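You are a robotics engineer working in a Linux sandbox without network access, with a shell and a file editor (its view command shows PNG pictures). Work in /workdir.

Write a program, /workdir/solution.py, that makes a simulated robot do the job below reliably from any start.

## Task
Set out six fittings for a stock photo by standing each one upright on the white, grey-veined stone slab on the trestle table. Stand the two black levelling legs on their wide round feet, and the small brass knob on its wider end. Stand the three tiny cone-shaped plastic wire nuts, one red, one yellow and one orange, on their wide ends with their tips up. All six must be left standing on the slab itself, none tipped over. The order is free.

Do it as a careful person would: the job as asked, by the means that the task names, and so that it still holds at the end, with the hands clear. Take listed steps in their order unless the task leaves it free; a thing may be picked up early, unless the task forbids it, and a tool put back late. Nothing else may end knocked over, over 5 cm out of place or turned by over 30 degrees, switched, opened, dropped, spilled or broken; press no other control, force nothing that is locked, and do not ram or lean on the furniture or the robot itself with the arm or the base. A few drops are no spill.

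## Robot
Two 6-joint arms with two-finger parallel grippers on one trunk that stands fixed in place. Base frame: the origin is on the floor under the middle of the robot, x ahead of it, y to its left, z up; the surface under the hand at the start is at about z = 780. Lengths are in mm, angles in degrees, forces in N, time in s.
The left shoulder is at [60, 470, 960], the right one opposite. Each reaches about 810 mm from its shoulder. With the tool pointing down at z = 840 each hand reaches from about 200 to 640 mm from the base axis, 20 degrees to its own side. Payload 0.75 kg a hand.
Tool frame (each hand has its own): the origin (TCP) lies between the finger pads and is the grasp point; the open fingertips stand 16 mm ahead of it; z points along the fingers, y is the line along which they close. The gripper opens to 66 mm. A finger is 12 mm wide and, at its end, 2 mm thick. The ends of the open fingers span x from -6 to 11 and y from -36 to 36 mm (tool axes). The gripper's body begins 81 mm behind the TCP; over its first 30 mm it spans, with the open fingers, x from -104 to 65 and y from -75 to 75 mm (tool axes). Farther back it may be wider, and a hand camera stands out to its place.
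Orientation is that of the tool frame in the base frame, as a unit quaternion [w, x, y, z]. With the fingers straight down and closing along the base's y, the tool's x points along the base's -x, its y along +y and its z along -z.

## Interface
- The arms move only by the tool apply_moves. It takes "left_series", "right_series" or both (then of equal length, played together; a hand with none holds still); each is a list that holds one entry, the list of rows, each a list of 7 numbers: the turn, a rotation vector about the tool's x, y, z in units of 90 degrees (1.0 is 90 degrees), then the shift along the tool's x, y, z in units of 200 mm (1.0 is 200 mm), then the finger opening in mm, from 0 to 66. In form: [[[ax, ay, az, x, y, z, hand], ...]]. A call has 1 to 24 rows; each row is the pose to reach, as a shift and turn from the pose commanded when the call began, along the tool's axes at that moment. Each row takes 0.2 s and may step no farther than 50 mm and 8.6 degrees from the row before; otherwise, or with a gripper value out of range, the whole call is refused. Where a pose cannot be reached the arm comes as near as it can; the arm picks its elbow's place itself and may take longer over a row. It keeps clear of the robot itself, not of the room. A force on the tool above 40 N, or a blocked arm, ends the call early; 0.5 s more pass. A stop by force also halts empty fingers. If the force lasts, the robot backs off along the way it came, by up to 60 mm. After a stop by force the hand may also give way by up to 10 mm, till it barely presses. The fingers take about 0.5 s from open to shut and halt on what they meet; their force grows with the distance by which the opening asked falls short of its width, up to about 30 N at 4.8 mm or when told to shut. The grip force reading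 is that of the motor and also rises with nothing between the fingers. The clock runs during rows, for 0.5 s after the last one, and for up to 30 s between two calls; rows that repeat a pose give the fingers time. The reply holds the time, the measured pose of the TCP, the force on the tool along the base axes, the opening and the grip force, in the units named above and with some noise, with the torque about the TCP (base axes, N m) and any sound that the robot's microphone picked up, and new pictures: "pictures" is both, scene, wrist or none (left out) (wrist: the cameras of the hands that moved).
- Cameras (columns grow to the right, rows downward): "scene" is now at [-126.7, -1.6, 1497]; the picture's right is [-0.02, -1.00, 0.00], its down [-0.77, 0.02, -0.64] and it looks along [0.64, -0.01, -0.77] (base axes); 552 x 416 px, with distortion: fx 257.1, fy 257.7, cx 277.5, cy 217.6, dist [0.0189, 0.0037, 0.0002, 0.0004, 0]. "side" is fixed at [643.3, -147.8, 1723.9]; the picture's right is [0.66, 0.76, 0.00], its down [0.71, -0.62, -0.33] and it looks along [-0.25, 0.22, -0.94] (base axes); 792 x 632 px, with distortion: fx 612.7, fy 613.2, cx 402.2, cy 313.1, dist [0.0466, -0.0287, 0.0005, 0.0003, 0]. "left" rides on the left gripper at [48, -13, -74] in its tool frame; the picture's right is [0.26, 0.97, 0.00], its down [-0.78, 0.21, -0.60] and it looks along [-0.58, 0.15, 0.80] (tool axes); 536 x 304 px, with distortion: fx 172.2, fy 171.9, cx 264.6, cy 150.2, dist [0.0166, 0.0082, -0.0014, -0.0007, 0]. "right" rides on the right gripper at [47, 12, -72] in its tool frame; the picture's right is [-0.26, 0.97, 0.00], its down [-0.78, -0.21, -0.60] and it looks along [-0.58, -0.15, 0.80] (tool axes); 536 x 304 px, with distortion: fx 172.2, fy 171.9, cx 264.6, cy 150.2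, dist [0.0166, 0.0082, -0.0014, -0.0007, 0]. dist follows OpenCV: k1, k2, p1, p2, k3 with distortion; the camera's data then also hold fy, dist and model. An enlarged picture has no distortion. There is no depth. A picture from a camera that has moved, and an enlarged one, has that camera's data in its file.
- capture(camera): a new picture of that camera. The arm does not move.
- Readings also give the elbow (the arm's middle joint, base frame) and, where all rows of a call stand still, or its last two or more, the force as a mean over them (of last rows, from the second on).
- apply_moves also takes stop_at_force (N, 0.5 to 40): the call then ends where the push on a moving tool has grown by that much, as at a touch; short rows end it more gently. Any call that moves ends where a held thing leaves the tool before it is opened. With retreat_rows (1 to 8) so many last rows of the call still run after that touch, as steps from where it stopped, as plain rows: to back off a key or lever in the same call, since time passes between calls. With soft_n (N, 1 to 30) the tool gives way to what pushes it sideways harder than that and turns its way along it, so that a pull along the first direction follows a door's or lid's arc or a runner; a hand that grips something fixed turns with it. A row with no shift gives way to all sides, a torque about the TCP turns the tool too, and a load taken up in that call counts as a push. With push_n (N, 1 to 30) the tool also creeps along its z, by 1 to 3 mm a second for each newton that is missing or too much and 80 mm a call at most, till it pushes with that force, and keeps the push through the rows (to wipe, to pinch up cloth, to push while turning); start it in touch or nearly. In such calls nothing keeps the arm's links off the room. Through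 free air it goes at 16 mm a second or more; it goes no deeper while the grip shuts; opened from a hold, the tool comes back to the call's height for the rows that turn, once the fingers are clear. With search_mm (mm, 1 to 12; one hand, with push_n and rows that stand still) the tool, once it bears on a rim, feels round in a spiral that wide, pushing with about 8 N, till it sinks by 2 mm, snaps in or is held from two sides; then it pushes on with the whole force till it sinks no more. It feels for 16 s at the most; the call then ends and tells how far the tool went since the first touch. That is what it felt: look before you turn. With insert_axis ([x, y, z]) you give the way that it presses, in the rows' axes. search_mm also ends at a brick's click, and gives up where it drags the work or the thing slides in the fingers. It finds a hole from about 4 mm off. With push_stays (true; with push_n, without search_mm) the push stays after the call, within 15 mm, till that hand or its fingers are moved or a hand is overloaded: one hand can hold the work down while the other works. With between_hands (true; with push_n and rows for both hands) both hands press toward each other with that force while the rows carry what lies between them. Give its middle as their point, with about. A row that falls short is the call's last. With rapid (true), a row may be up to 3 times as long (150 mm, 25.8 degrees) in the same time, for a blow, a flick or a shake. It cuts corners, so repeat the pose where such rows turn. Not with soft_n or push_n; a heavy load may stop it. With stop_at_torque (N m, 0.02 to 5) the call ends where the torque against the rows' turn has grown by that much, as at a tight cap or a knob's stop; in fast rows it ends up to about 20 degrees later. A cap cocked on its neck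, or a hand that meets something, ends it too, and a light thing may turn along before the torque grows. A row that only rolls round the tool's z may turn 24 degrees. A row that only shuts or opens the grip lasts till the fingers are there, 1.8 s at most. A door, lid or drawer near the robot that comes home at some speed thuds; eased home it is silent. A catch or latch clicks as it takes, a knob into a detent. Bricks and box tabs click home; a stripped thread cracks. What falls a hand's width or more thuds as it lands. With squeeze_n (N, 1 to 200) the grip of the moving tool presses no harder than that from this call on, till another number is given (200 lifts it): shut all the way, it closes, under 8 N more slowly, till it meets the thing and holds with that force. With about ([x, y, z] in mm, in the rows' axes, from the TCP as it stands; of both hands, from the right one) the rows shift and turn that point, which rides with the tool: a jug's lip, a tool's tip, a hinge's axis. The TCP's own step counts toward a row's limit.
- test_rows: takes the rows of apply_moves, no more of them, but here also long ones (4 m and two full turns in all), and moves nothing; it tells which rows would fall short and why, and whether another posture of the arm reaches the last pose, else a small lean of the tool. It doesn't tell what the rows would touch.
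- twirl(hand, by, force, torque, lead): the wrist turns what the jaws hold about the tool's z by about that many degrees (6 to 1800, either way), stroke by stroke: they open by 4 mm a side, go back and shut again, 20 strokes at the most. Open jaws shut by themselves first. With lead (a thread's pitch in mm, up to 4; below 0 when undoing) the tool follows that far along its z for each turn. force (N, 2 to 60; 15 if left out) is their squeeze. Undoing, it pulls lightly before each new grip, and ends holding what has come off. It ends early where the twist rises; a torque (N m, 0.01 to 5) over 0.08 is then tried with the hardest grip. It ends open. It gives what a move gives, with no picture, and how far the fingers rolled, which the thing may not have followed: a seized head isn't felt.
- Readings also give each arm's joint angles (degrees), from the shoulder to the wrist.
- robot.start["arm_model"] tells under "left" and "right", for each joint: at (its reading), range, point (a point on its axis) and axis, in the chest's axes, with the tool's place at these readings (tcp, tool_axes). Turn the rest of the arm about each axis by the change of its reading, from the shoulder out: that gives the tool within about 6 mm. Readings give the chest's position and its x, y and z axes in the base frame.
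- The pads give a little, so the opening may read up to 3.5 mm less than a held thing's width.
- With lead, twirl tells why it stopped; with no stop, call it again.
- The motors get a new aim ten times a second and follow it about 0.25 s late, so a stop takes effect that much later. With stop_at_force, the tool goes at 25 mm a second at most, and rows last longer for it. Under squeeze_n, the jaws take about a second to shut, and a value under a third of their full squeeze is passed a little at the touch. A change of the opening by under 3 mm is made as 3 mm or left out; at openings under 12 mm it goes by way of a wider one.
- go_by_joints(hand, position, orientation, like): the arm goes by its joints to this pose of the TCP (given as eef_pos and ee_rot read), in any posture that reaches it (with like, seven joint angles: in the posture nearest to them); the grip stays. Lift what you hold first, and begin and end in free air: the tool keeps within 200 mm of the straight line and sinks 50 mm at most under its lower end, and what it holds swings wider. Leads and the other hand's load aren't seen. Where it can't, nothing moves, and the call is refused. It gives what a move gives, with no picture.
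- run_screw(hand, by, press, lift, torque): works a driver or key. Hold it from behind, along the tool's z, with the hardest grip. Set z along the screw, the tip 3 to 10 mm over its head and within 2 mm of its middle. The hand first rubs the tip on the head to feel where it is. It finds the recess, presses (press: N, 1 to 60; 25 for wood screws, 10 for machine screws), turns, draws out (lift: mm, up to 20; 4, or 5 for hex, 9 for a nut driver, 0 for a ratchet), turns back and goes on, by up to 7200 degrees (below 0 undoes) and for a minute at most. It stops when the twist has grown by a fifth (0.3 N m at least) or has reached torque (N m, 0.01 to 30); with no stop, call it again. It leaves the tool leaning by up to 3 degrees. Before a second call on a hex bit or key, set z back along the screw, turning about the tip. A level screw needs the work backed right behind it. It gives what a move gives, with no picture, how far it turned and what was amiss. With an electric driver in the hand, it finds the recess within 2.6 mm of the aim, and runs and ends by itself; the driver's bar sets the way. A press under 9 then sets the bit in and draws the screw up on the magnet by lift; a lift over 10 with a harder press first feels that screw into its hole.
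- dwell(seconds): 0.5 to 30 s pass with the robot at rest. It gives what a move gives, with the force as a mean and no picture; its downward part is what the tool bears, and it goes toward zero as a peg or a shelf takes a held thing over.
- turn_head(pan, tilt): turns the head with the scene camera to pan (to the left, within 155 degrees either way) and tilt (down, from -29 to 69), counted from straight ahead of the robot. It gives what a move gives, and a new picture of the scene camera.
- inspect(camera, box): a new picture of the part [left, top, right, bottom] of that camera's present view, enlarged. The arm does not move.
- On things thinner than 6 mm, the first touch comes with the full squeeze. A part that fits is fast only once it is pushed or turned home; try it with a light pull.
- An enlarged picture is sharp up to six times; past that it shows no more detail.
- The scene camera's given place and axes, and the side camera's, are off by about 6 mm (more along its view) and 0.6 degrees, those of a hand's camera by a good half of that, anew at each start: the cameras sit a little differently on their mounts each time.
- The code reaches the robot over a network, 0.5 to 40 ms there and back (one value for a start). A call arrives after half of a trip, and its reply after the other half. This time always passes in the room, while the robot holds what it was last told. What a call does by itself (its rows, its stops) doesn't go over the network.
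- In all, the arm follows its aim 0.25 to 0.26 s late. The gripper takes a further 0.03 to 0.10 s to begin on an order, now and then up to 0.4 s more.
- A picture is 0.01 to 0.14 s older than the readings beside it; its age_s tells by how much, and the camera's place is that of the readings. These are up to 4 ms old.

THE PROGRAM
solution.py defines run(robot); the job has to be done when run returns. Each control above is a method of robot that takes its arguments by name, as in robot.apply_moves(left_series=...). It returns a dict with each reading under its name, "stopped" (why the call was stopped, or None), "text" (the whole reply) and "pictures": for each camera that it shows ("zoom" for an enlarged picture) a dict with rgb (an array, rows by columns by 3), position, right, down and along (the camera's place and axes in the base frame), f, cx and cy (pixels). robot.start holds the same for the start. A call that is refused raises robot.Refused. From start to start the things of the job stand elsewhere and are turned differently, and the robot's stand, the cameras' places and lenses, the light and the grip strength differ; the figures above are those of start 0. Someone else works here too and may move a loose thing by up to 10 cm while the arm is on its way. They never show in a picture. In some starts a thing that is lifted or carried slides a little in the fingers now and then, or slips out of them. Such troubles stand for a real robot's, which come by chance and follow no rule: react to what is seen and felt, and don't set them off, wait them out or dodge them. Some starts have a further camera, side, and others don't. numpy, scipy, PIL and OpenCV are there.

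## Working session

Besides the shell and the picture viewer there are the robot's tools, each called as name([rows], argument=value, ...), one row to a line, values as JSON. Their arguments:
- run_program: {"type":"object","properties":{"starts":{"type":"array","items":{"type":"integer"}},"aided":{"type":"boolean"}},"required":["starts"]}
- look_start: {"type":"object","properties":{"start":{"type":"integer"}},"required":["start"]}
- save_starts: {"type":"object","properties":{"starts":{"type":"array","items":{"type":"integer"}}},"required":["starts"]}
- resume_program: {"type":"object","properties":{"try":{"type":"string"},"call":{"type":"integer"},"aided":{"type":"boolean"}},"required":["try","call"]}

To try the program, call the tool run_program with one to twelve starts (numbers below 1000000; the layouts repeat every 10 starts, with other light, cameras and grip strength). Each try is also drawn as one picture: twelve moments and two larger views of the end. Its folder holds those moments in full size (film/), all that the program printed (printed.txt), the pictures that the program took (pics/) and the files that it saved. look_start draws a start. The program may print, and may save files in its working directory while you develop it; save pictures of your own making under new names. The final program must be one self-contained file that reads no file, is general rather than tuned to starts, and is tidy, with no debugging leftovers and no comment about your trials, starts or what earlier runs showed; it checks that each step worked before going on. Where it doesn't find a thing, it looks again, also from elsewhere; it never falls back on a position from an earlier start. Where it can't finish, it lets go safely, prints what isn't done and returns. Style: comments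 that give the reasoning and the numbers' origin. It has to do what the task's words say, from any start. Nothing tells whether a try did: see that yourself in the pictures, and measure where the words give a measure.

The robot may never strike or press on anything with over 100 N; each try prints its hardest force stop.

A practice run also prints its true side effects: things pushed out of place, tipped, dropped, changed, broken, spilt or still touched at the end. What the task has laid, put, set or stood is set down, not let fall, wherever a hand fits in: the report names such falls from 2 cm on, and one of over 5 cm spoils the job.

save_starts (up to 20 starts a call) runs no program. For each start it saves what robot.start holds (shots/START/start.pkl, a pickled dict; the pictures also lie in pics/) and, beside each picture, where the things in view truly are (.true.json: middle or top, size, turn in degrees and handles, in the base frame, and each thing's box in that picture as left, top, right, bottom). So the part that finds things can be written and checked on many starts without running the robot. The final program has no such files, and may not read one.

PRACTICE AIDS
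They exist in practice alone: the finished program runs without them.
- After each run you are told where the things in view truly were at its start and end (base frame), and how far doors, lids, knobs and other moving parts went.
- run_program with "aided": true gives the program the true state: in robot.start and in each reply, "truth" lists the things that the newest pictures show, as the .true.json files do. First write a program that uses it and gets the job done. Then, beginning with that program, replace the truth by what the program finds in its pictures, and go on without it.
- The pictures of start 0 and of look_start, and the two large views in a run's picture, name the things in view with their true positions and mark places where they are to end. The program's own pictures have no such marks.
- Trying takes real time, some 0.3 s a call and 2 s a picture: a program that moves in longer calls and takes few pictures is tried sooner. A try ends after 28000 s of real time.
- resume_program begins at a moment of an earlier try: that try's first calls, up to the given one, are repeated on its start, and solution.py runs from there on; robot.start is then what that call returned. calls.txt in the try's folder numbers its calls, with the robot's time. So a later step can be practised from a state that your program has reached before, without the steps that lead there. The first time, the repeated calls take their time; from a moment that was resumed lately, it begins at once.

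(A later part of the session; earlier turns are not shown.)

View /tmp/m1.png

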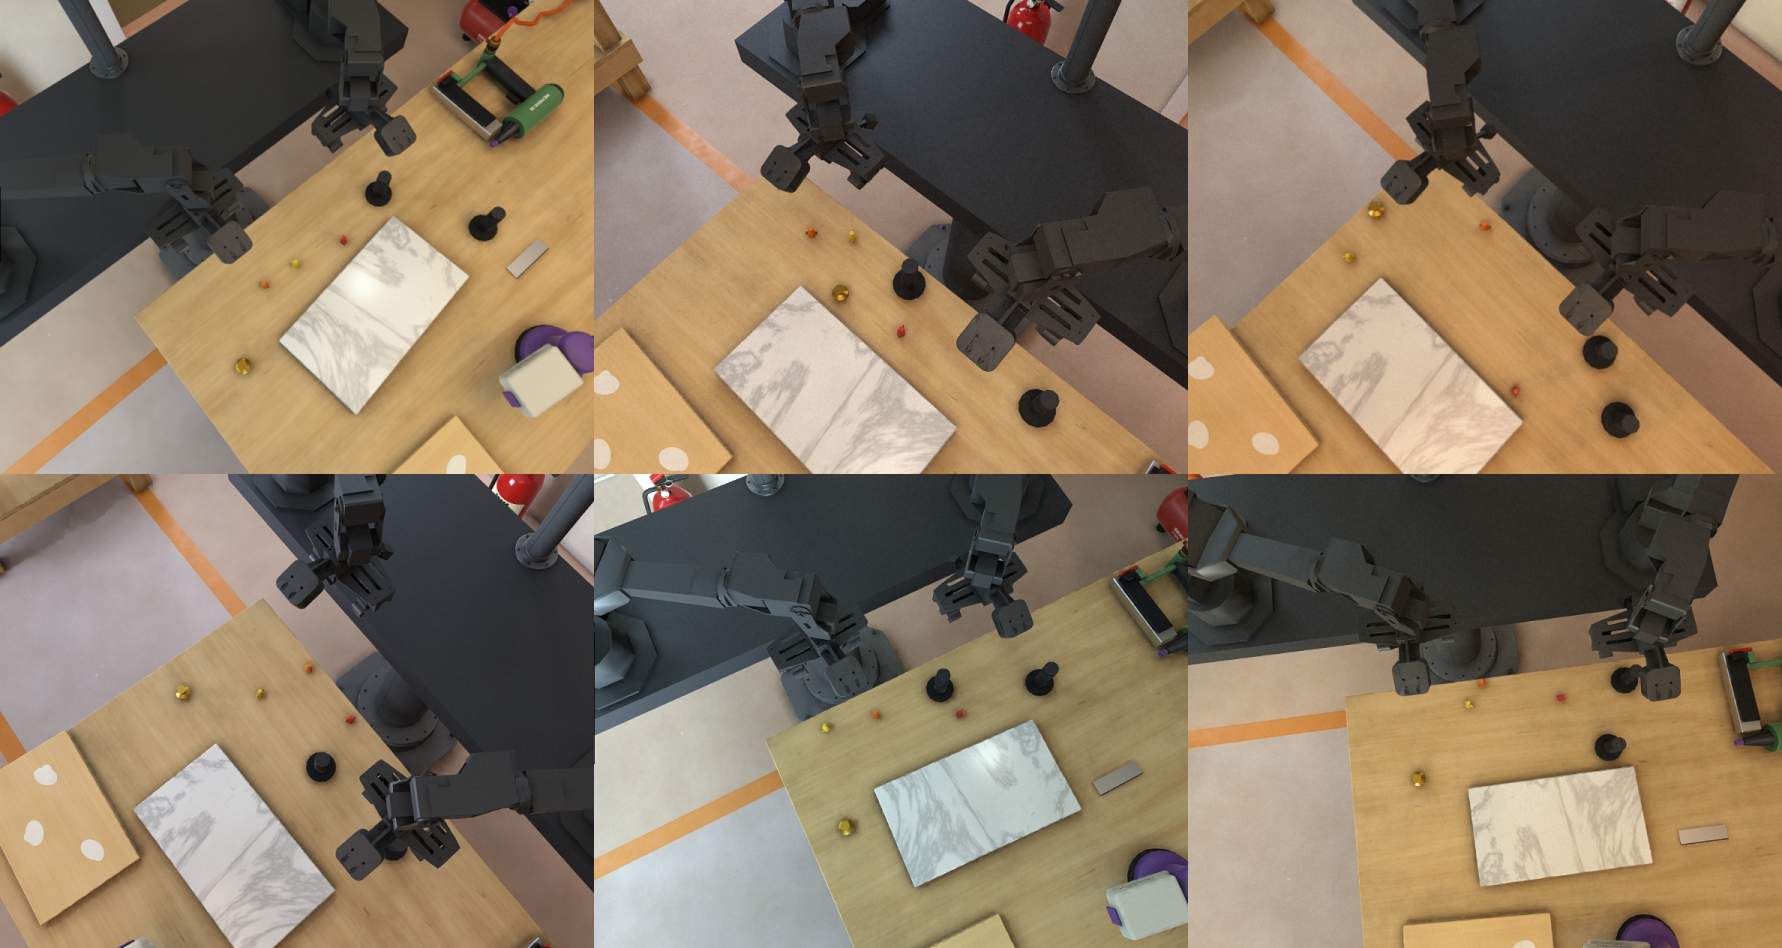

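View /tmp/m3.png

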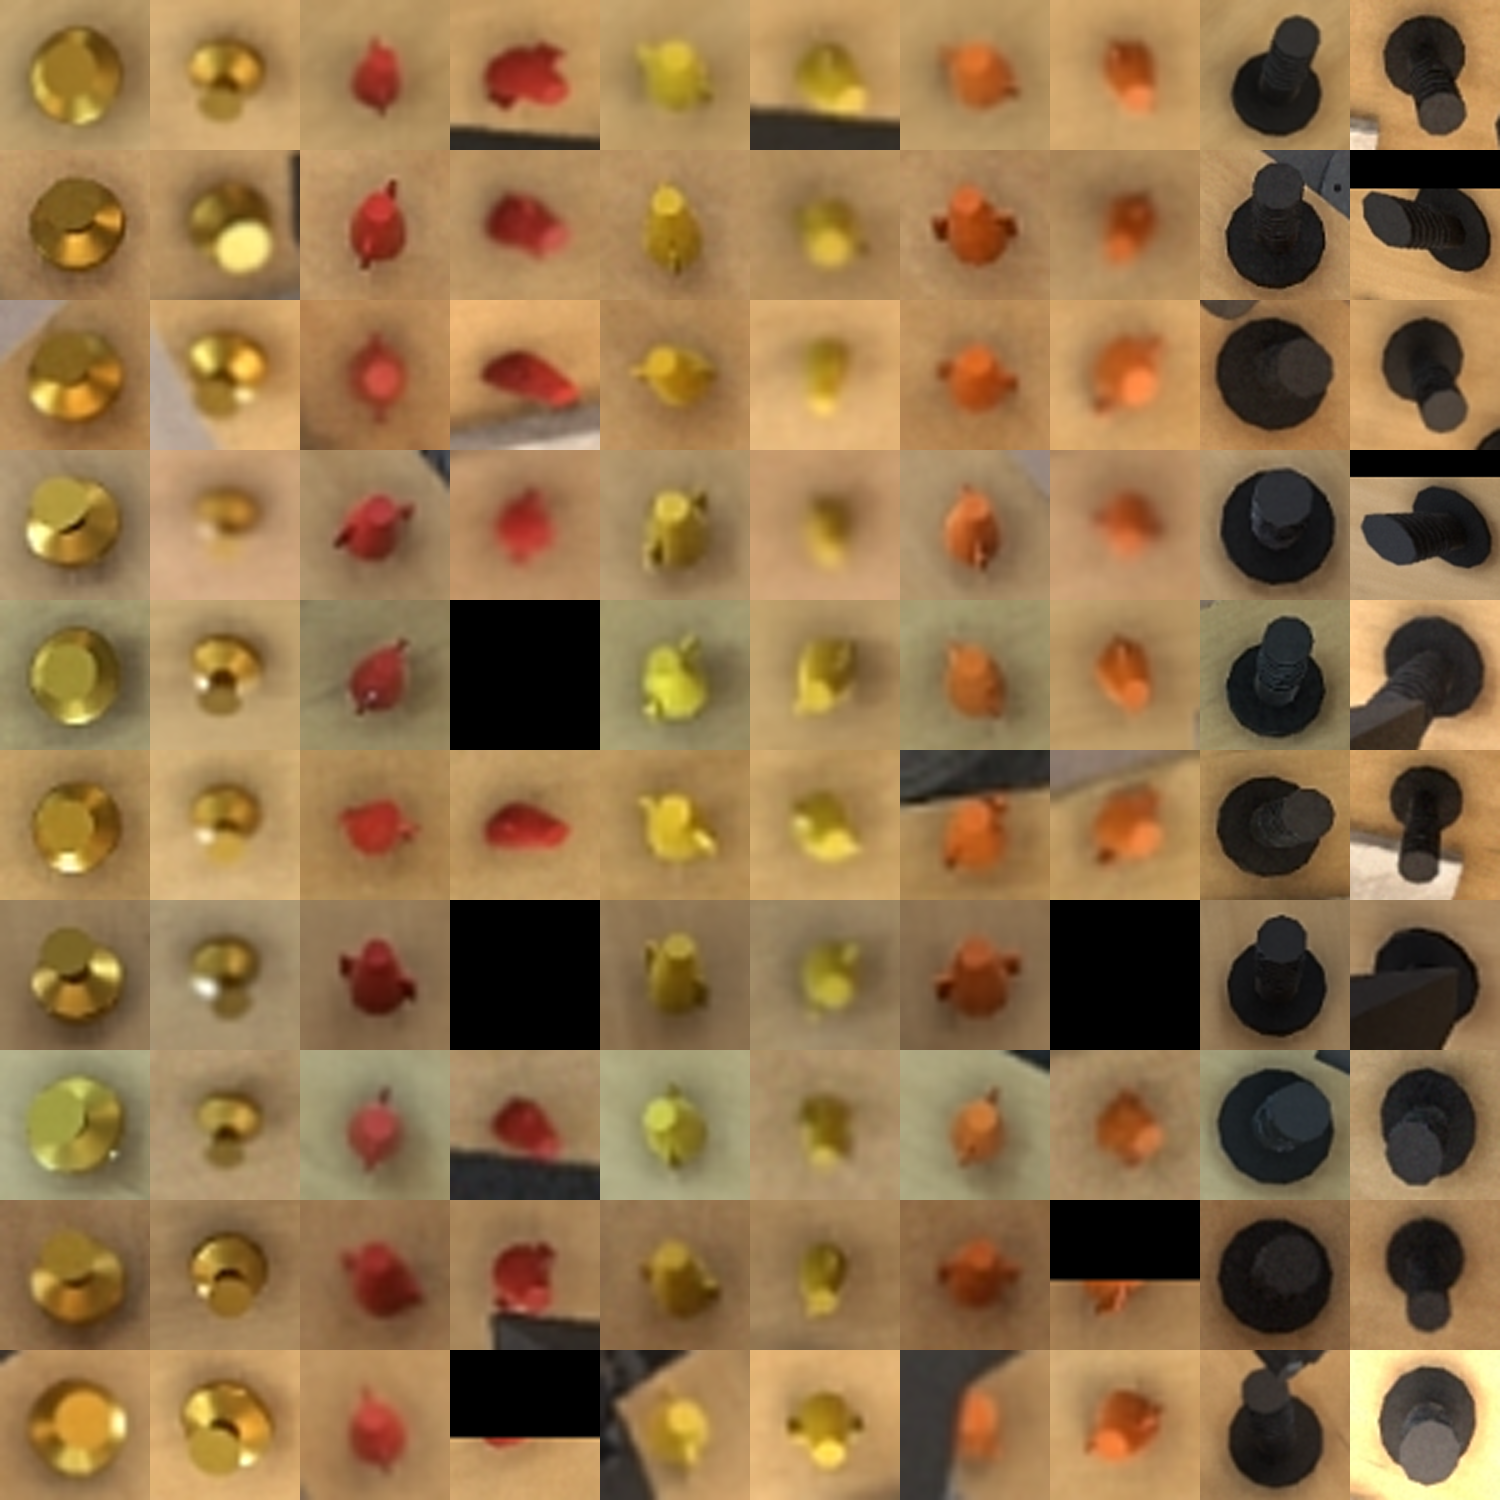

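```bash
mkdir -p /workdir/dev; cd /workdir; cat > dev/base.py <<'E'
import numpy as np, cv2, pickle
from scipy.spatial.transform import Rotation as Rot
def qR(q): return Rot.from_quat([q[1],q[2],q[3],q[0]]).as_matrix()
def Rq(R):
    x,y,z,w=Rot.from_matrix(R).as_quat(); return [w,x,y,z]
SH={'left':np.array([60,470,960.]),'right':np.array([60,-470,960.])}
def tool_R(az,lean):
    a,t=np.radians(az),np.radians(lean)
    u=np.array([np.cos(a),np.sin(a),0]); y=np.array([-np.sin(a),np.cos(a),0])
    z=u*np.sin(t)-np.array([0,0,1])*np.cos(t)
    return np.column_stack([np.cross(y,z),y,z])
def azim(h,p): return np.degrees(np.arctan2(p[1]-SH[h][1],p[0]-SH[h][0]))
LOG=[]
class Arm:
    def __init__(s,robot,h):
        s.r=robot; s.h=h; s.last=robot.start; s.open=66
        s.cp=s.pos(); s.cR=s.rot()
    def pos(s): return np.array(s.last[s.h+'_eef_pos'],float)
    def rot(s): return qR(s.last[s.h+'_ee_rot'])
    def note(s,tag,rep):
        s.last=rep; LOG.append(dict(tag=tag,h=s.h,cp=s.cp.copy(),cR=s.cR.copy(),rep=dict(rep))); return rep
    def joints(s,p,R,tag='j'):
        rep=s.r.go_by_joints(hand=s.h,position=[float(v) for v in p],orientation=[float(v) for v in Rq(R)])
        s.cp=np.array(p,float); s.cR=R; return s.note(tag,rep)
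    def rows(s,poses,opening=None,tag='m',**kw):
        if opening is not None: s.open=opening
        rows=[list(map(float,np.r_[Rot.from_matrix(s.cR.T@R).as_rotvec()/(np.pi/2),s.cR.T@(p-s.cp)/200,s.open])) for p,R in poses]
        rep=s.r.apply_moves(**{s.h+'_series':[rows]},**kw)
        s.cp=np.array(poses[-1][0],float); s.cR=poses[-1][1]
        if rep['stopped']: print('STOP',rep['stopped'])
        return s.note(tag,rep)
    def move(s,p,R=None,step=30,hold=1,**kw):
        p=np.array(p,float); R=s.cR if R is None else R
        w=Rot.from_matrix(s.cR.T@R).as_rotvec()
        n=int(max(1,np.ceil(np.linalg.norm(p-s.cp)/step),np.ceil(np.degrees(np.linalg.norm(w))/7)))
        poses=[(s.cp+(p-s.cp)*k/n,s.cR@Rot.from_rotvec(w*k/n).as_matrix()) for k in range(1,n+1)]+[(p,R)]*hold
        while len(poses)>24:
            s.rows(poses[:20]); poses=poses[20:]
        return s.rows(poses,**kw)
    def show(s,t=''):
        e=s.pos()-s.cp; w=np.degrees(Rot.from_matrix(s.rot()@s.cR.T).as_rotvec())
        print(t,'t%.1f'%s.last['t'],'cmd',np.round(s.cp,1),'err',np.round(e,1),'rot',np.round(w,2),'F',s.last[s.h+'_contact_force'],'w',s.last[s.h+'_gripper_width'],s.last[s.h+'_gripper_force'],'q',s.last[s.h+'_joint angles'])
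def dump(name='log.pkl'): pickle.dump(LOG,open(name,'wb'))
def project(c,P):
    d=np.atleast_2d(P)-c['position']; x=d@c['right']/(d@c['along']); y=d@c['down']/(d@c['along'])
    if 'dist' in c and c['dist'] is not None:
        k1,k2,p1,p2,k3=c['dist']; r=x*x+y*y; g=1+k1*r+k2*r*r+k3*r**3
        x,y=x*g+2*p1*x*y+p2*(r+2*x*x),y*g+p1*(r+2*y*y)+2*p2*x*y
    return np.c_[c['f']*x+c['cx'],c.get('fy',c['f'])*y+c['cy']]
E
cat dev/base.py > solution.py; cat >> solution.py <<'E'
def run(robot):
    print(robot.start.keys()); print(robot.start.get('truth'))
    L=Arm(robot,'left'); R=Arm(robot,'right')
    def zoom(a,cam,P,half,tag):
        c=robot.capture(camera=cam)['pictures'][cam] if cam in('left','right') else robot.start['pictures'][cam]
        u,v=project(c,np.array(P,float))[0]
        rep=robot.inspect(camera=cam,box=[int(u-half),int(v-half),int(u+half),int(v+half)]); a.note(tag,rep)
        print(tag,{k:(v.shape if k=='rgb' else v) for k,v in rep['pictures']['zoom'].items()})
        return rep
    r=zoom(R,'scene',[341,-93,1100],50,'zgrip'); print(r['text'])
    for P,lean in [([480,-150,900],0),([480,-150,900],30),([500,-170,860],30),([500,-170,830],30)]:
        if lean==0: R.joints(P,tool_R(azim('right',P),lean)); R.show('joints')
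        R.move(P,tool_R(azim('right',P),lean),pictures='wrist'); R.show()
    print(R.last['text'])
    zoom(R,'right',[525,-192,794],50,'zknob')
    zoom(R,'side',[480,-190,880],100,'zside')
    P=np.array([500,-170,900.]); R.move(P); R.show()
    P=np.array([427,-58,900.]); Rt=tool_R(azim('right',P),30); R.move(P,Rt,pictures='wrist'); R.show()
    for z in (870,840,825):
        R.move([427,-58,z],pictures='wrist'); R.show()
    zoom(R,'right',[427,-58,792],50,'znut')
    zoom(R,'side',[400,-100,850],100,'zside2')
    zoom(R,'scene',[400,-100,850],50,'zscene2')
    for o in (40,20,0,66):
        R.move(R.cp,opening=o,hold=3,pictures='wrist'); R.show()
    R.move([427,-58,900.])
    R.show()
    for ax in range(3):
        for d in [1]*6+[-1]*12+[1]*6:
            p=R.cp.copy(); p[ax]+=d; R.move(p,hold=0); R.show()
    dump()
E
```

```text
(no output)
```

run_program(starts=[0], aided=true)

```text
start 0: the program ran to its end; ended at 73 s after 95 calls; force stops 0; side effects: none; picture: runs/002_start0/film.png
truly, at the start (base frame, mm): levelling leg middle [432.0, 266.0, 825.0], turned 84.0 degrees; quartz sample slab middle [613.0, 82.0, 790.0], turned -83.0 degrees; levelling leg middle [638.0, 380.0, 825.0], turned -98.0 degrees; brass cabinet knob middle [525.0, -192.0, 794.0], turned -102.0 degrees; red wire nut middle [463.0, 133.0, 792.0], turned 146.0 degrees; yellow wire nut middle [435.0, 20.0, 792.0], turned -162.0 degrees; orange wire nut middle [427.0, -58.0, 792.0], turned 23.0 degrees; magazine slide middle [390.0, 569.0, 816.0], slid to 0.0 (shut 0.0, open 125.0); safety nose middle [519.0, 536.0, 810.0], slid to -0.0 (shut 0.0, open 6.0); strip of brads middle [419.0, 570.0, 810.0], turned 90.0 degrees; magazine catch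 middle [324.0, 581.0, 816.0], turned to -0.0 degrees (shut 0.0, open 90.0); nailer magazine middle [410.0, 569.0, 795.0], slid to -0.0 (shut 0.0, open 0.0)
truly, at the end (base frame, mm): levelling leg middle [432.0, 266.0, 825.0], turned 84.0 degrees; quartz sample slab middle [613.0, 82.0, 790.0], turned -83.0 degrees; levelling leg middle [638.0, 380.0, 825.0], turned -98.0 degrees; brass cabinet knob middle [525.0, -192.0, 794.0], turned -102.0 degrees; red wire nut middle [463.0, 133.0, 792.0], turned 146.0 degrees; yellow wire nut middle [435.0, 20.0, 792.0], turned -162.0 degrees; orange wire nut middle [438.0, -43.0, 792.0], turned 46.0 degrees; magazine slide middle [390.0, 569.0, 816.0], slid to 0.0 (shut 0.0, open 125.0); safety nose middle [519.0, 536.0, 810.0], slid to -0.0 (shut 0.0, open 6.0); strip of brads middle [419.0, 570.0, 810.0], turned 90.0 degrees; magazine catch middle [324.0, 581.0, 816.0], turned to -0.0 degrees (shut 0.0, open 90.0); nailer magazine middle [410.0, 569.0, 795.0], slid to -0.0 (shut 0.0, open 0.0)
truly, parts that move: magazine slide slides from 0 (shut) to 125 (open) mm: 0 at the start, 0 to 0 on the way, 0 at the end; safety nose slides from 0 (shut) to 6 (open) mm: -0 at the start, -0 to -0 on the way, -0 at the end; magazine catch turns from 0 (shut) to 90 (open) degrees: -0 at the start, -0 to -0 on the way, -0 at the end; nailer magazine slides from 0 (shut) to 0 (open) mm: -0 at the start, -0 to -0 on the way, -0 at the end
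[ -4.2  -4.6 -21.8] rot [-1.97  1.71  0.17] F [-1.1, -1.4, -3.9] w 66.0 0.0 q [48.3, 26.9, 0.0, 91.1, 0.2, 34.7, -0.4]
 t61.7 cmd [427. -58. 903.] err [ -3.9  -4.5 -20.3] rot [-1.97  1.71  0.17] F [-2.3, -2.0, -2.8] w 66.0 0.0 q [48.3, 26.9, 0.0, 91.0, 0.2, 34.7, -0.4]
 t62.5 cmd [427. -58. 902.] err [ -3.5  -4.1 -18.9] rot [-1.77  1.53  0.22] F [2.2, 2.9, -2.1] w 66.0 0.1 q [48.3, 26.9, 0.0, 91.0, 0.2, 34.5, -0.4]
 t63.2 cmd [427. -58. 901.] err [ -2.9  -3.6 -17.5] rot [-1.62  1.47  0.24] F [3.3, 3.9, -0.3] w 66.0 0.0 q [48.3, 26.9, 0.0, 91.0, 0.2, 34.3, -0.4]
 t63.9 cmd [427. -58. 900.] err [ -2.7  -3.3 -16.3] rot [-1.57  1.37  0.23] F [3.7, 2.9, 0.0] w 66.0 0.1 q [48.3, 26.9, 0.0, 91.0, 0.2, 34.2, -0.3]
 t64.6 cmd [427. -58. 899.] err [ -2.3  -3.  -15.1] rot [-1.39  1.3   0.18] F [6.0, 7.7, 0.0] w 66.0 0.2 q [48.3, 26.9, 0.0, 91.0, 0.2, 34.0, -0.3]
 t65.4 cmd [427. -58. 898.] err [ -1.9  -2.6 -13.8] rot [-1.13  1.06  0.07] F [7.3, 6.7, 2.1] w 66.0 0.1 q [48.3, 26.9, 0.0, 91.1, 0.2, 33.8, -0.3]
 t66.1 cmd [427. -58. 897.] err [ -1.8  -2.5 -12.8] rot [-1.15  1.04  0.17] F [3.6, 3.4, 2.0] w 66.0 0.0 q [48.3, 26.9, 0.0, 91.1, 0.2, 33.7, -0.3]
 t66.8 cmd [427. -58. 896.] err [ -1.6  -2.2 -11.8] rot [-1.11  0.94  0.16] F [4.2, 4.2, 1.7] w 66.0 0.0 q [48.3, 26.9, 0.0, 91.1, 0.1, 33.6, -0.3]
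 t67.6 cmd [427. -58. 895.] err [ -1.5  -2.  -10.7] rot [-1.11  0.94  0.16] F [2.7, 2.6, 2.2] w 66.0 0.1 q [48.3, 26.9, 0.0, 91.1, 0.1, 33.5, -0.3]
 t68.3 cmd [427. -58. 894.] err [-1.4 -1.8 -9.6] rot [-0.95  0.86  0.22] F [1.1, 1.1, 2.4] w 66.0 0.0 q [48.3, 26.9, 0.0, 91.1, 0.1, 33.4, -0.3]
 t69.0 cmd [427. -58. 895.] err [ -1.4  -1.8 -10.7] rot [-0.95  0.86  0.22] F [1.1, 0.8, 2.8] w 66.0 0.0 q [48.3, 26.9, 0.0, 91.1, 0.1, 33.4, -0.3]
 t69.8 cmd [427. -58. 896.] err [ -1.4  -1.8 -11.8] rot [-0.95  0.86  0.22] F [-1.2, -1.0, 1.5] w 66.0 0.1 q [48.3, 26.9, 0.0, 91.1, 0.1, 33.4, -0.3]
 t70.5 cmd [427. -58. 897.] err [ -1.5  -1.8 -12.8] rot [-0.95  0.86  0.22] F [-2.2, -2.5, -0.6] w 66.0 0.0 q [48.3, 26.9, 0.0, 91.1, 0.1, 33.4, -0.3]
 t71.2 cmd [427. -58. 898.] err [ -1.7  -2.  -13.9] rot [-1.15  1.04  0.17] F [0.5, 0.7, -2.1] w 66.0 0.1 q [48.3, 26.9, 0.0, 91.1, 0.2, 33.5, -0.3]
 t71.9 cmd [427. -58. 899.] err [ -2.   -2.3 -15.1] rot [-1.15  1.04  0.17] F [-1.7, -1.1, -2.5] w 66.0 0.0 q [48.3, 26.9, 0.0, 91.1, 0.2, 33.6, -0.3]
 t72.7 cmd [427. -58. 900.] err [ -2.5  -2.4 -16.1] rot [-1.3   1.1   0.16] F [1.2, -0.5, -2.6] w 66.0 0.1 q [48.3, 26.9, 0.0, 91.1, 0.2, 33.7, -0.3]
```

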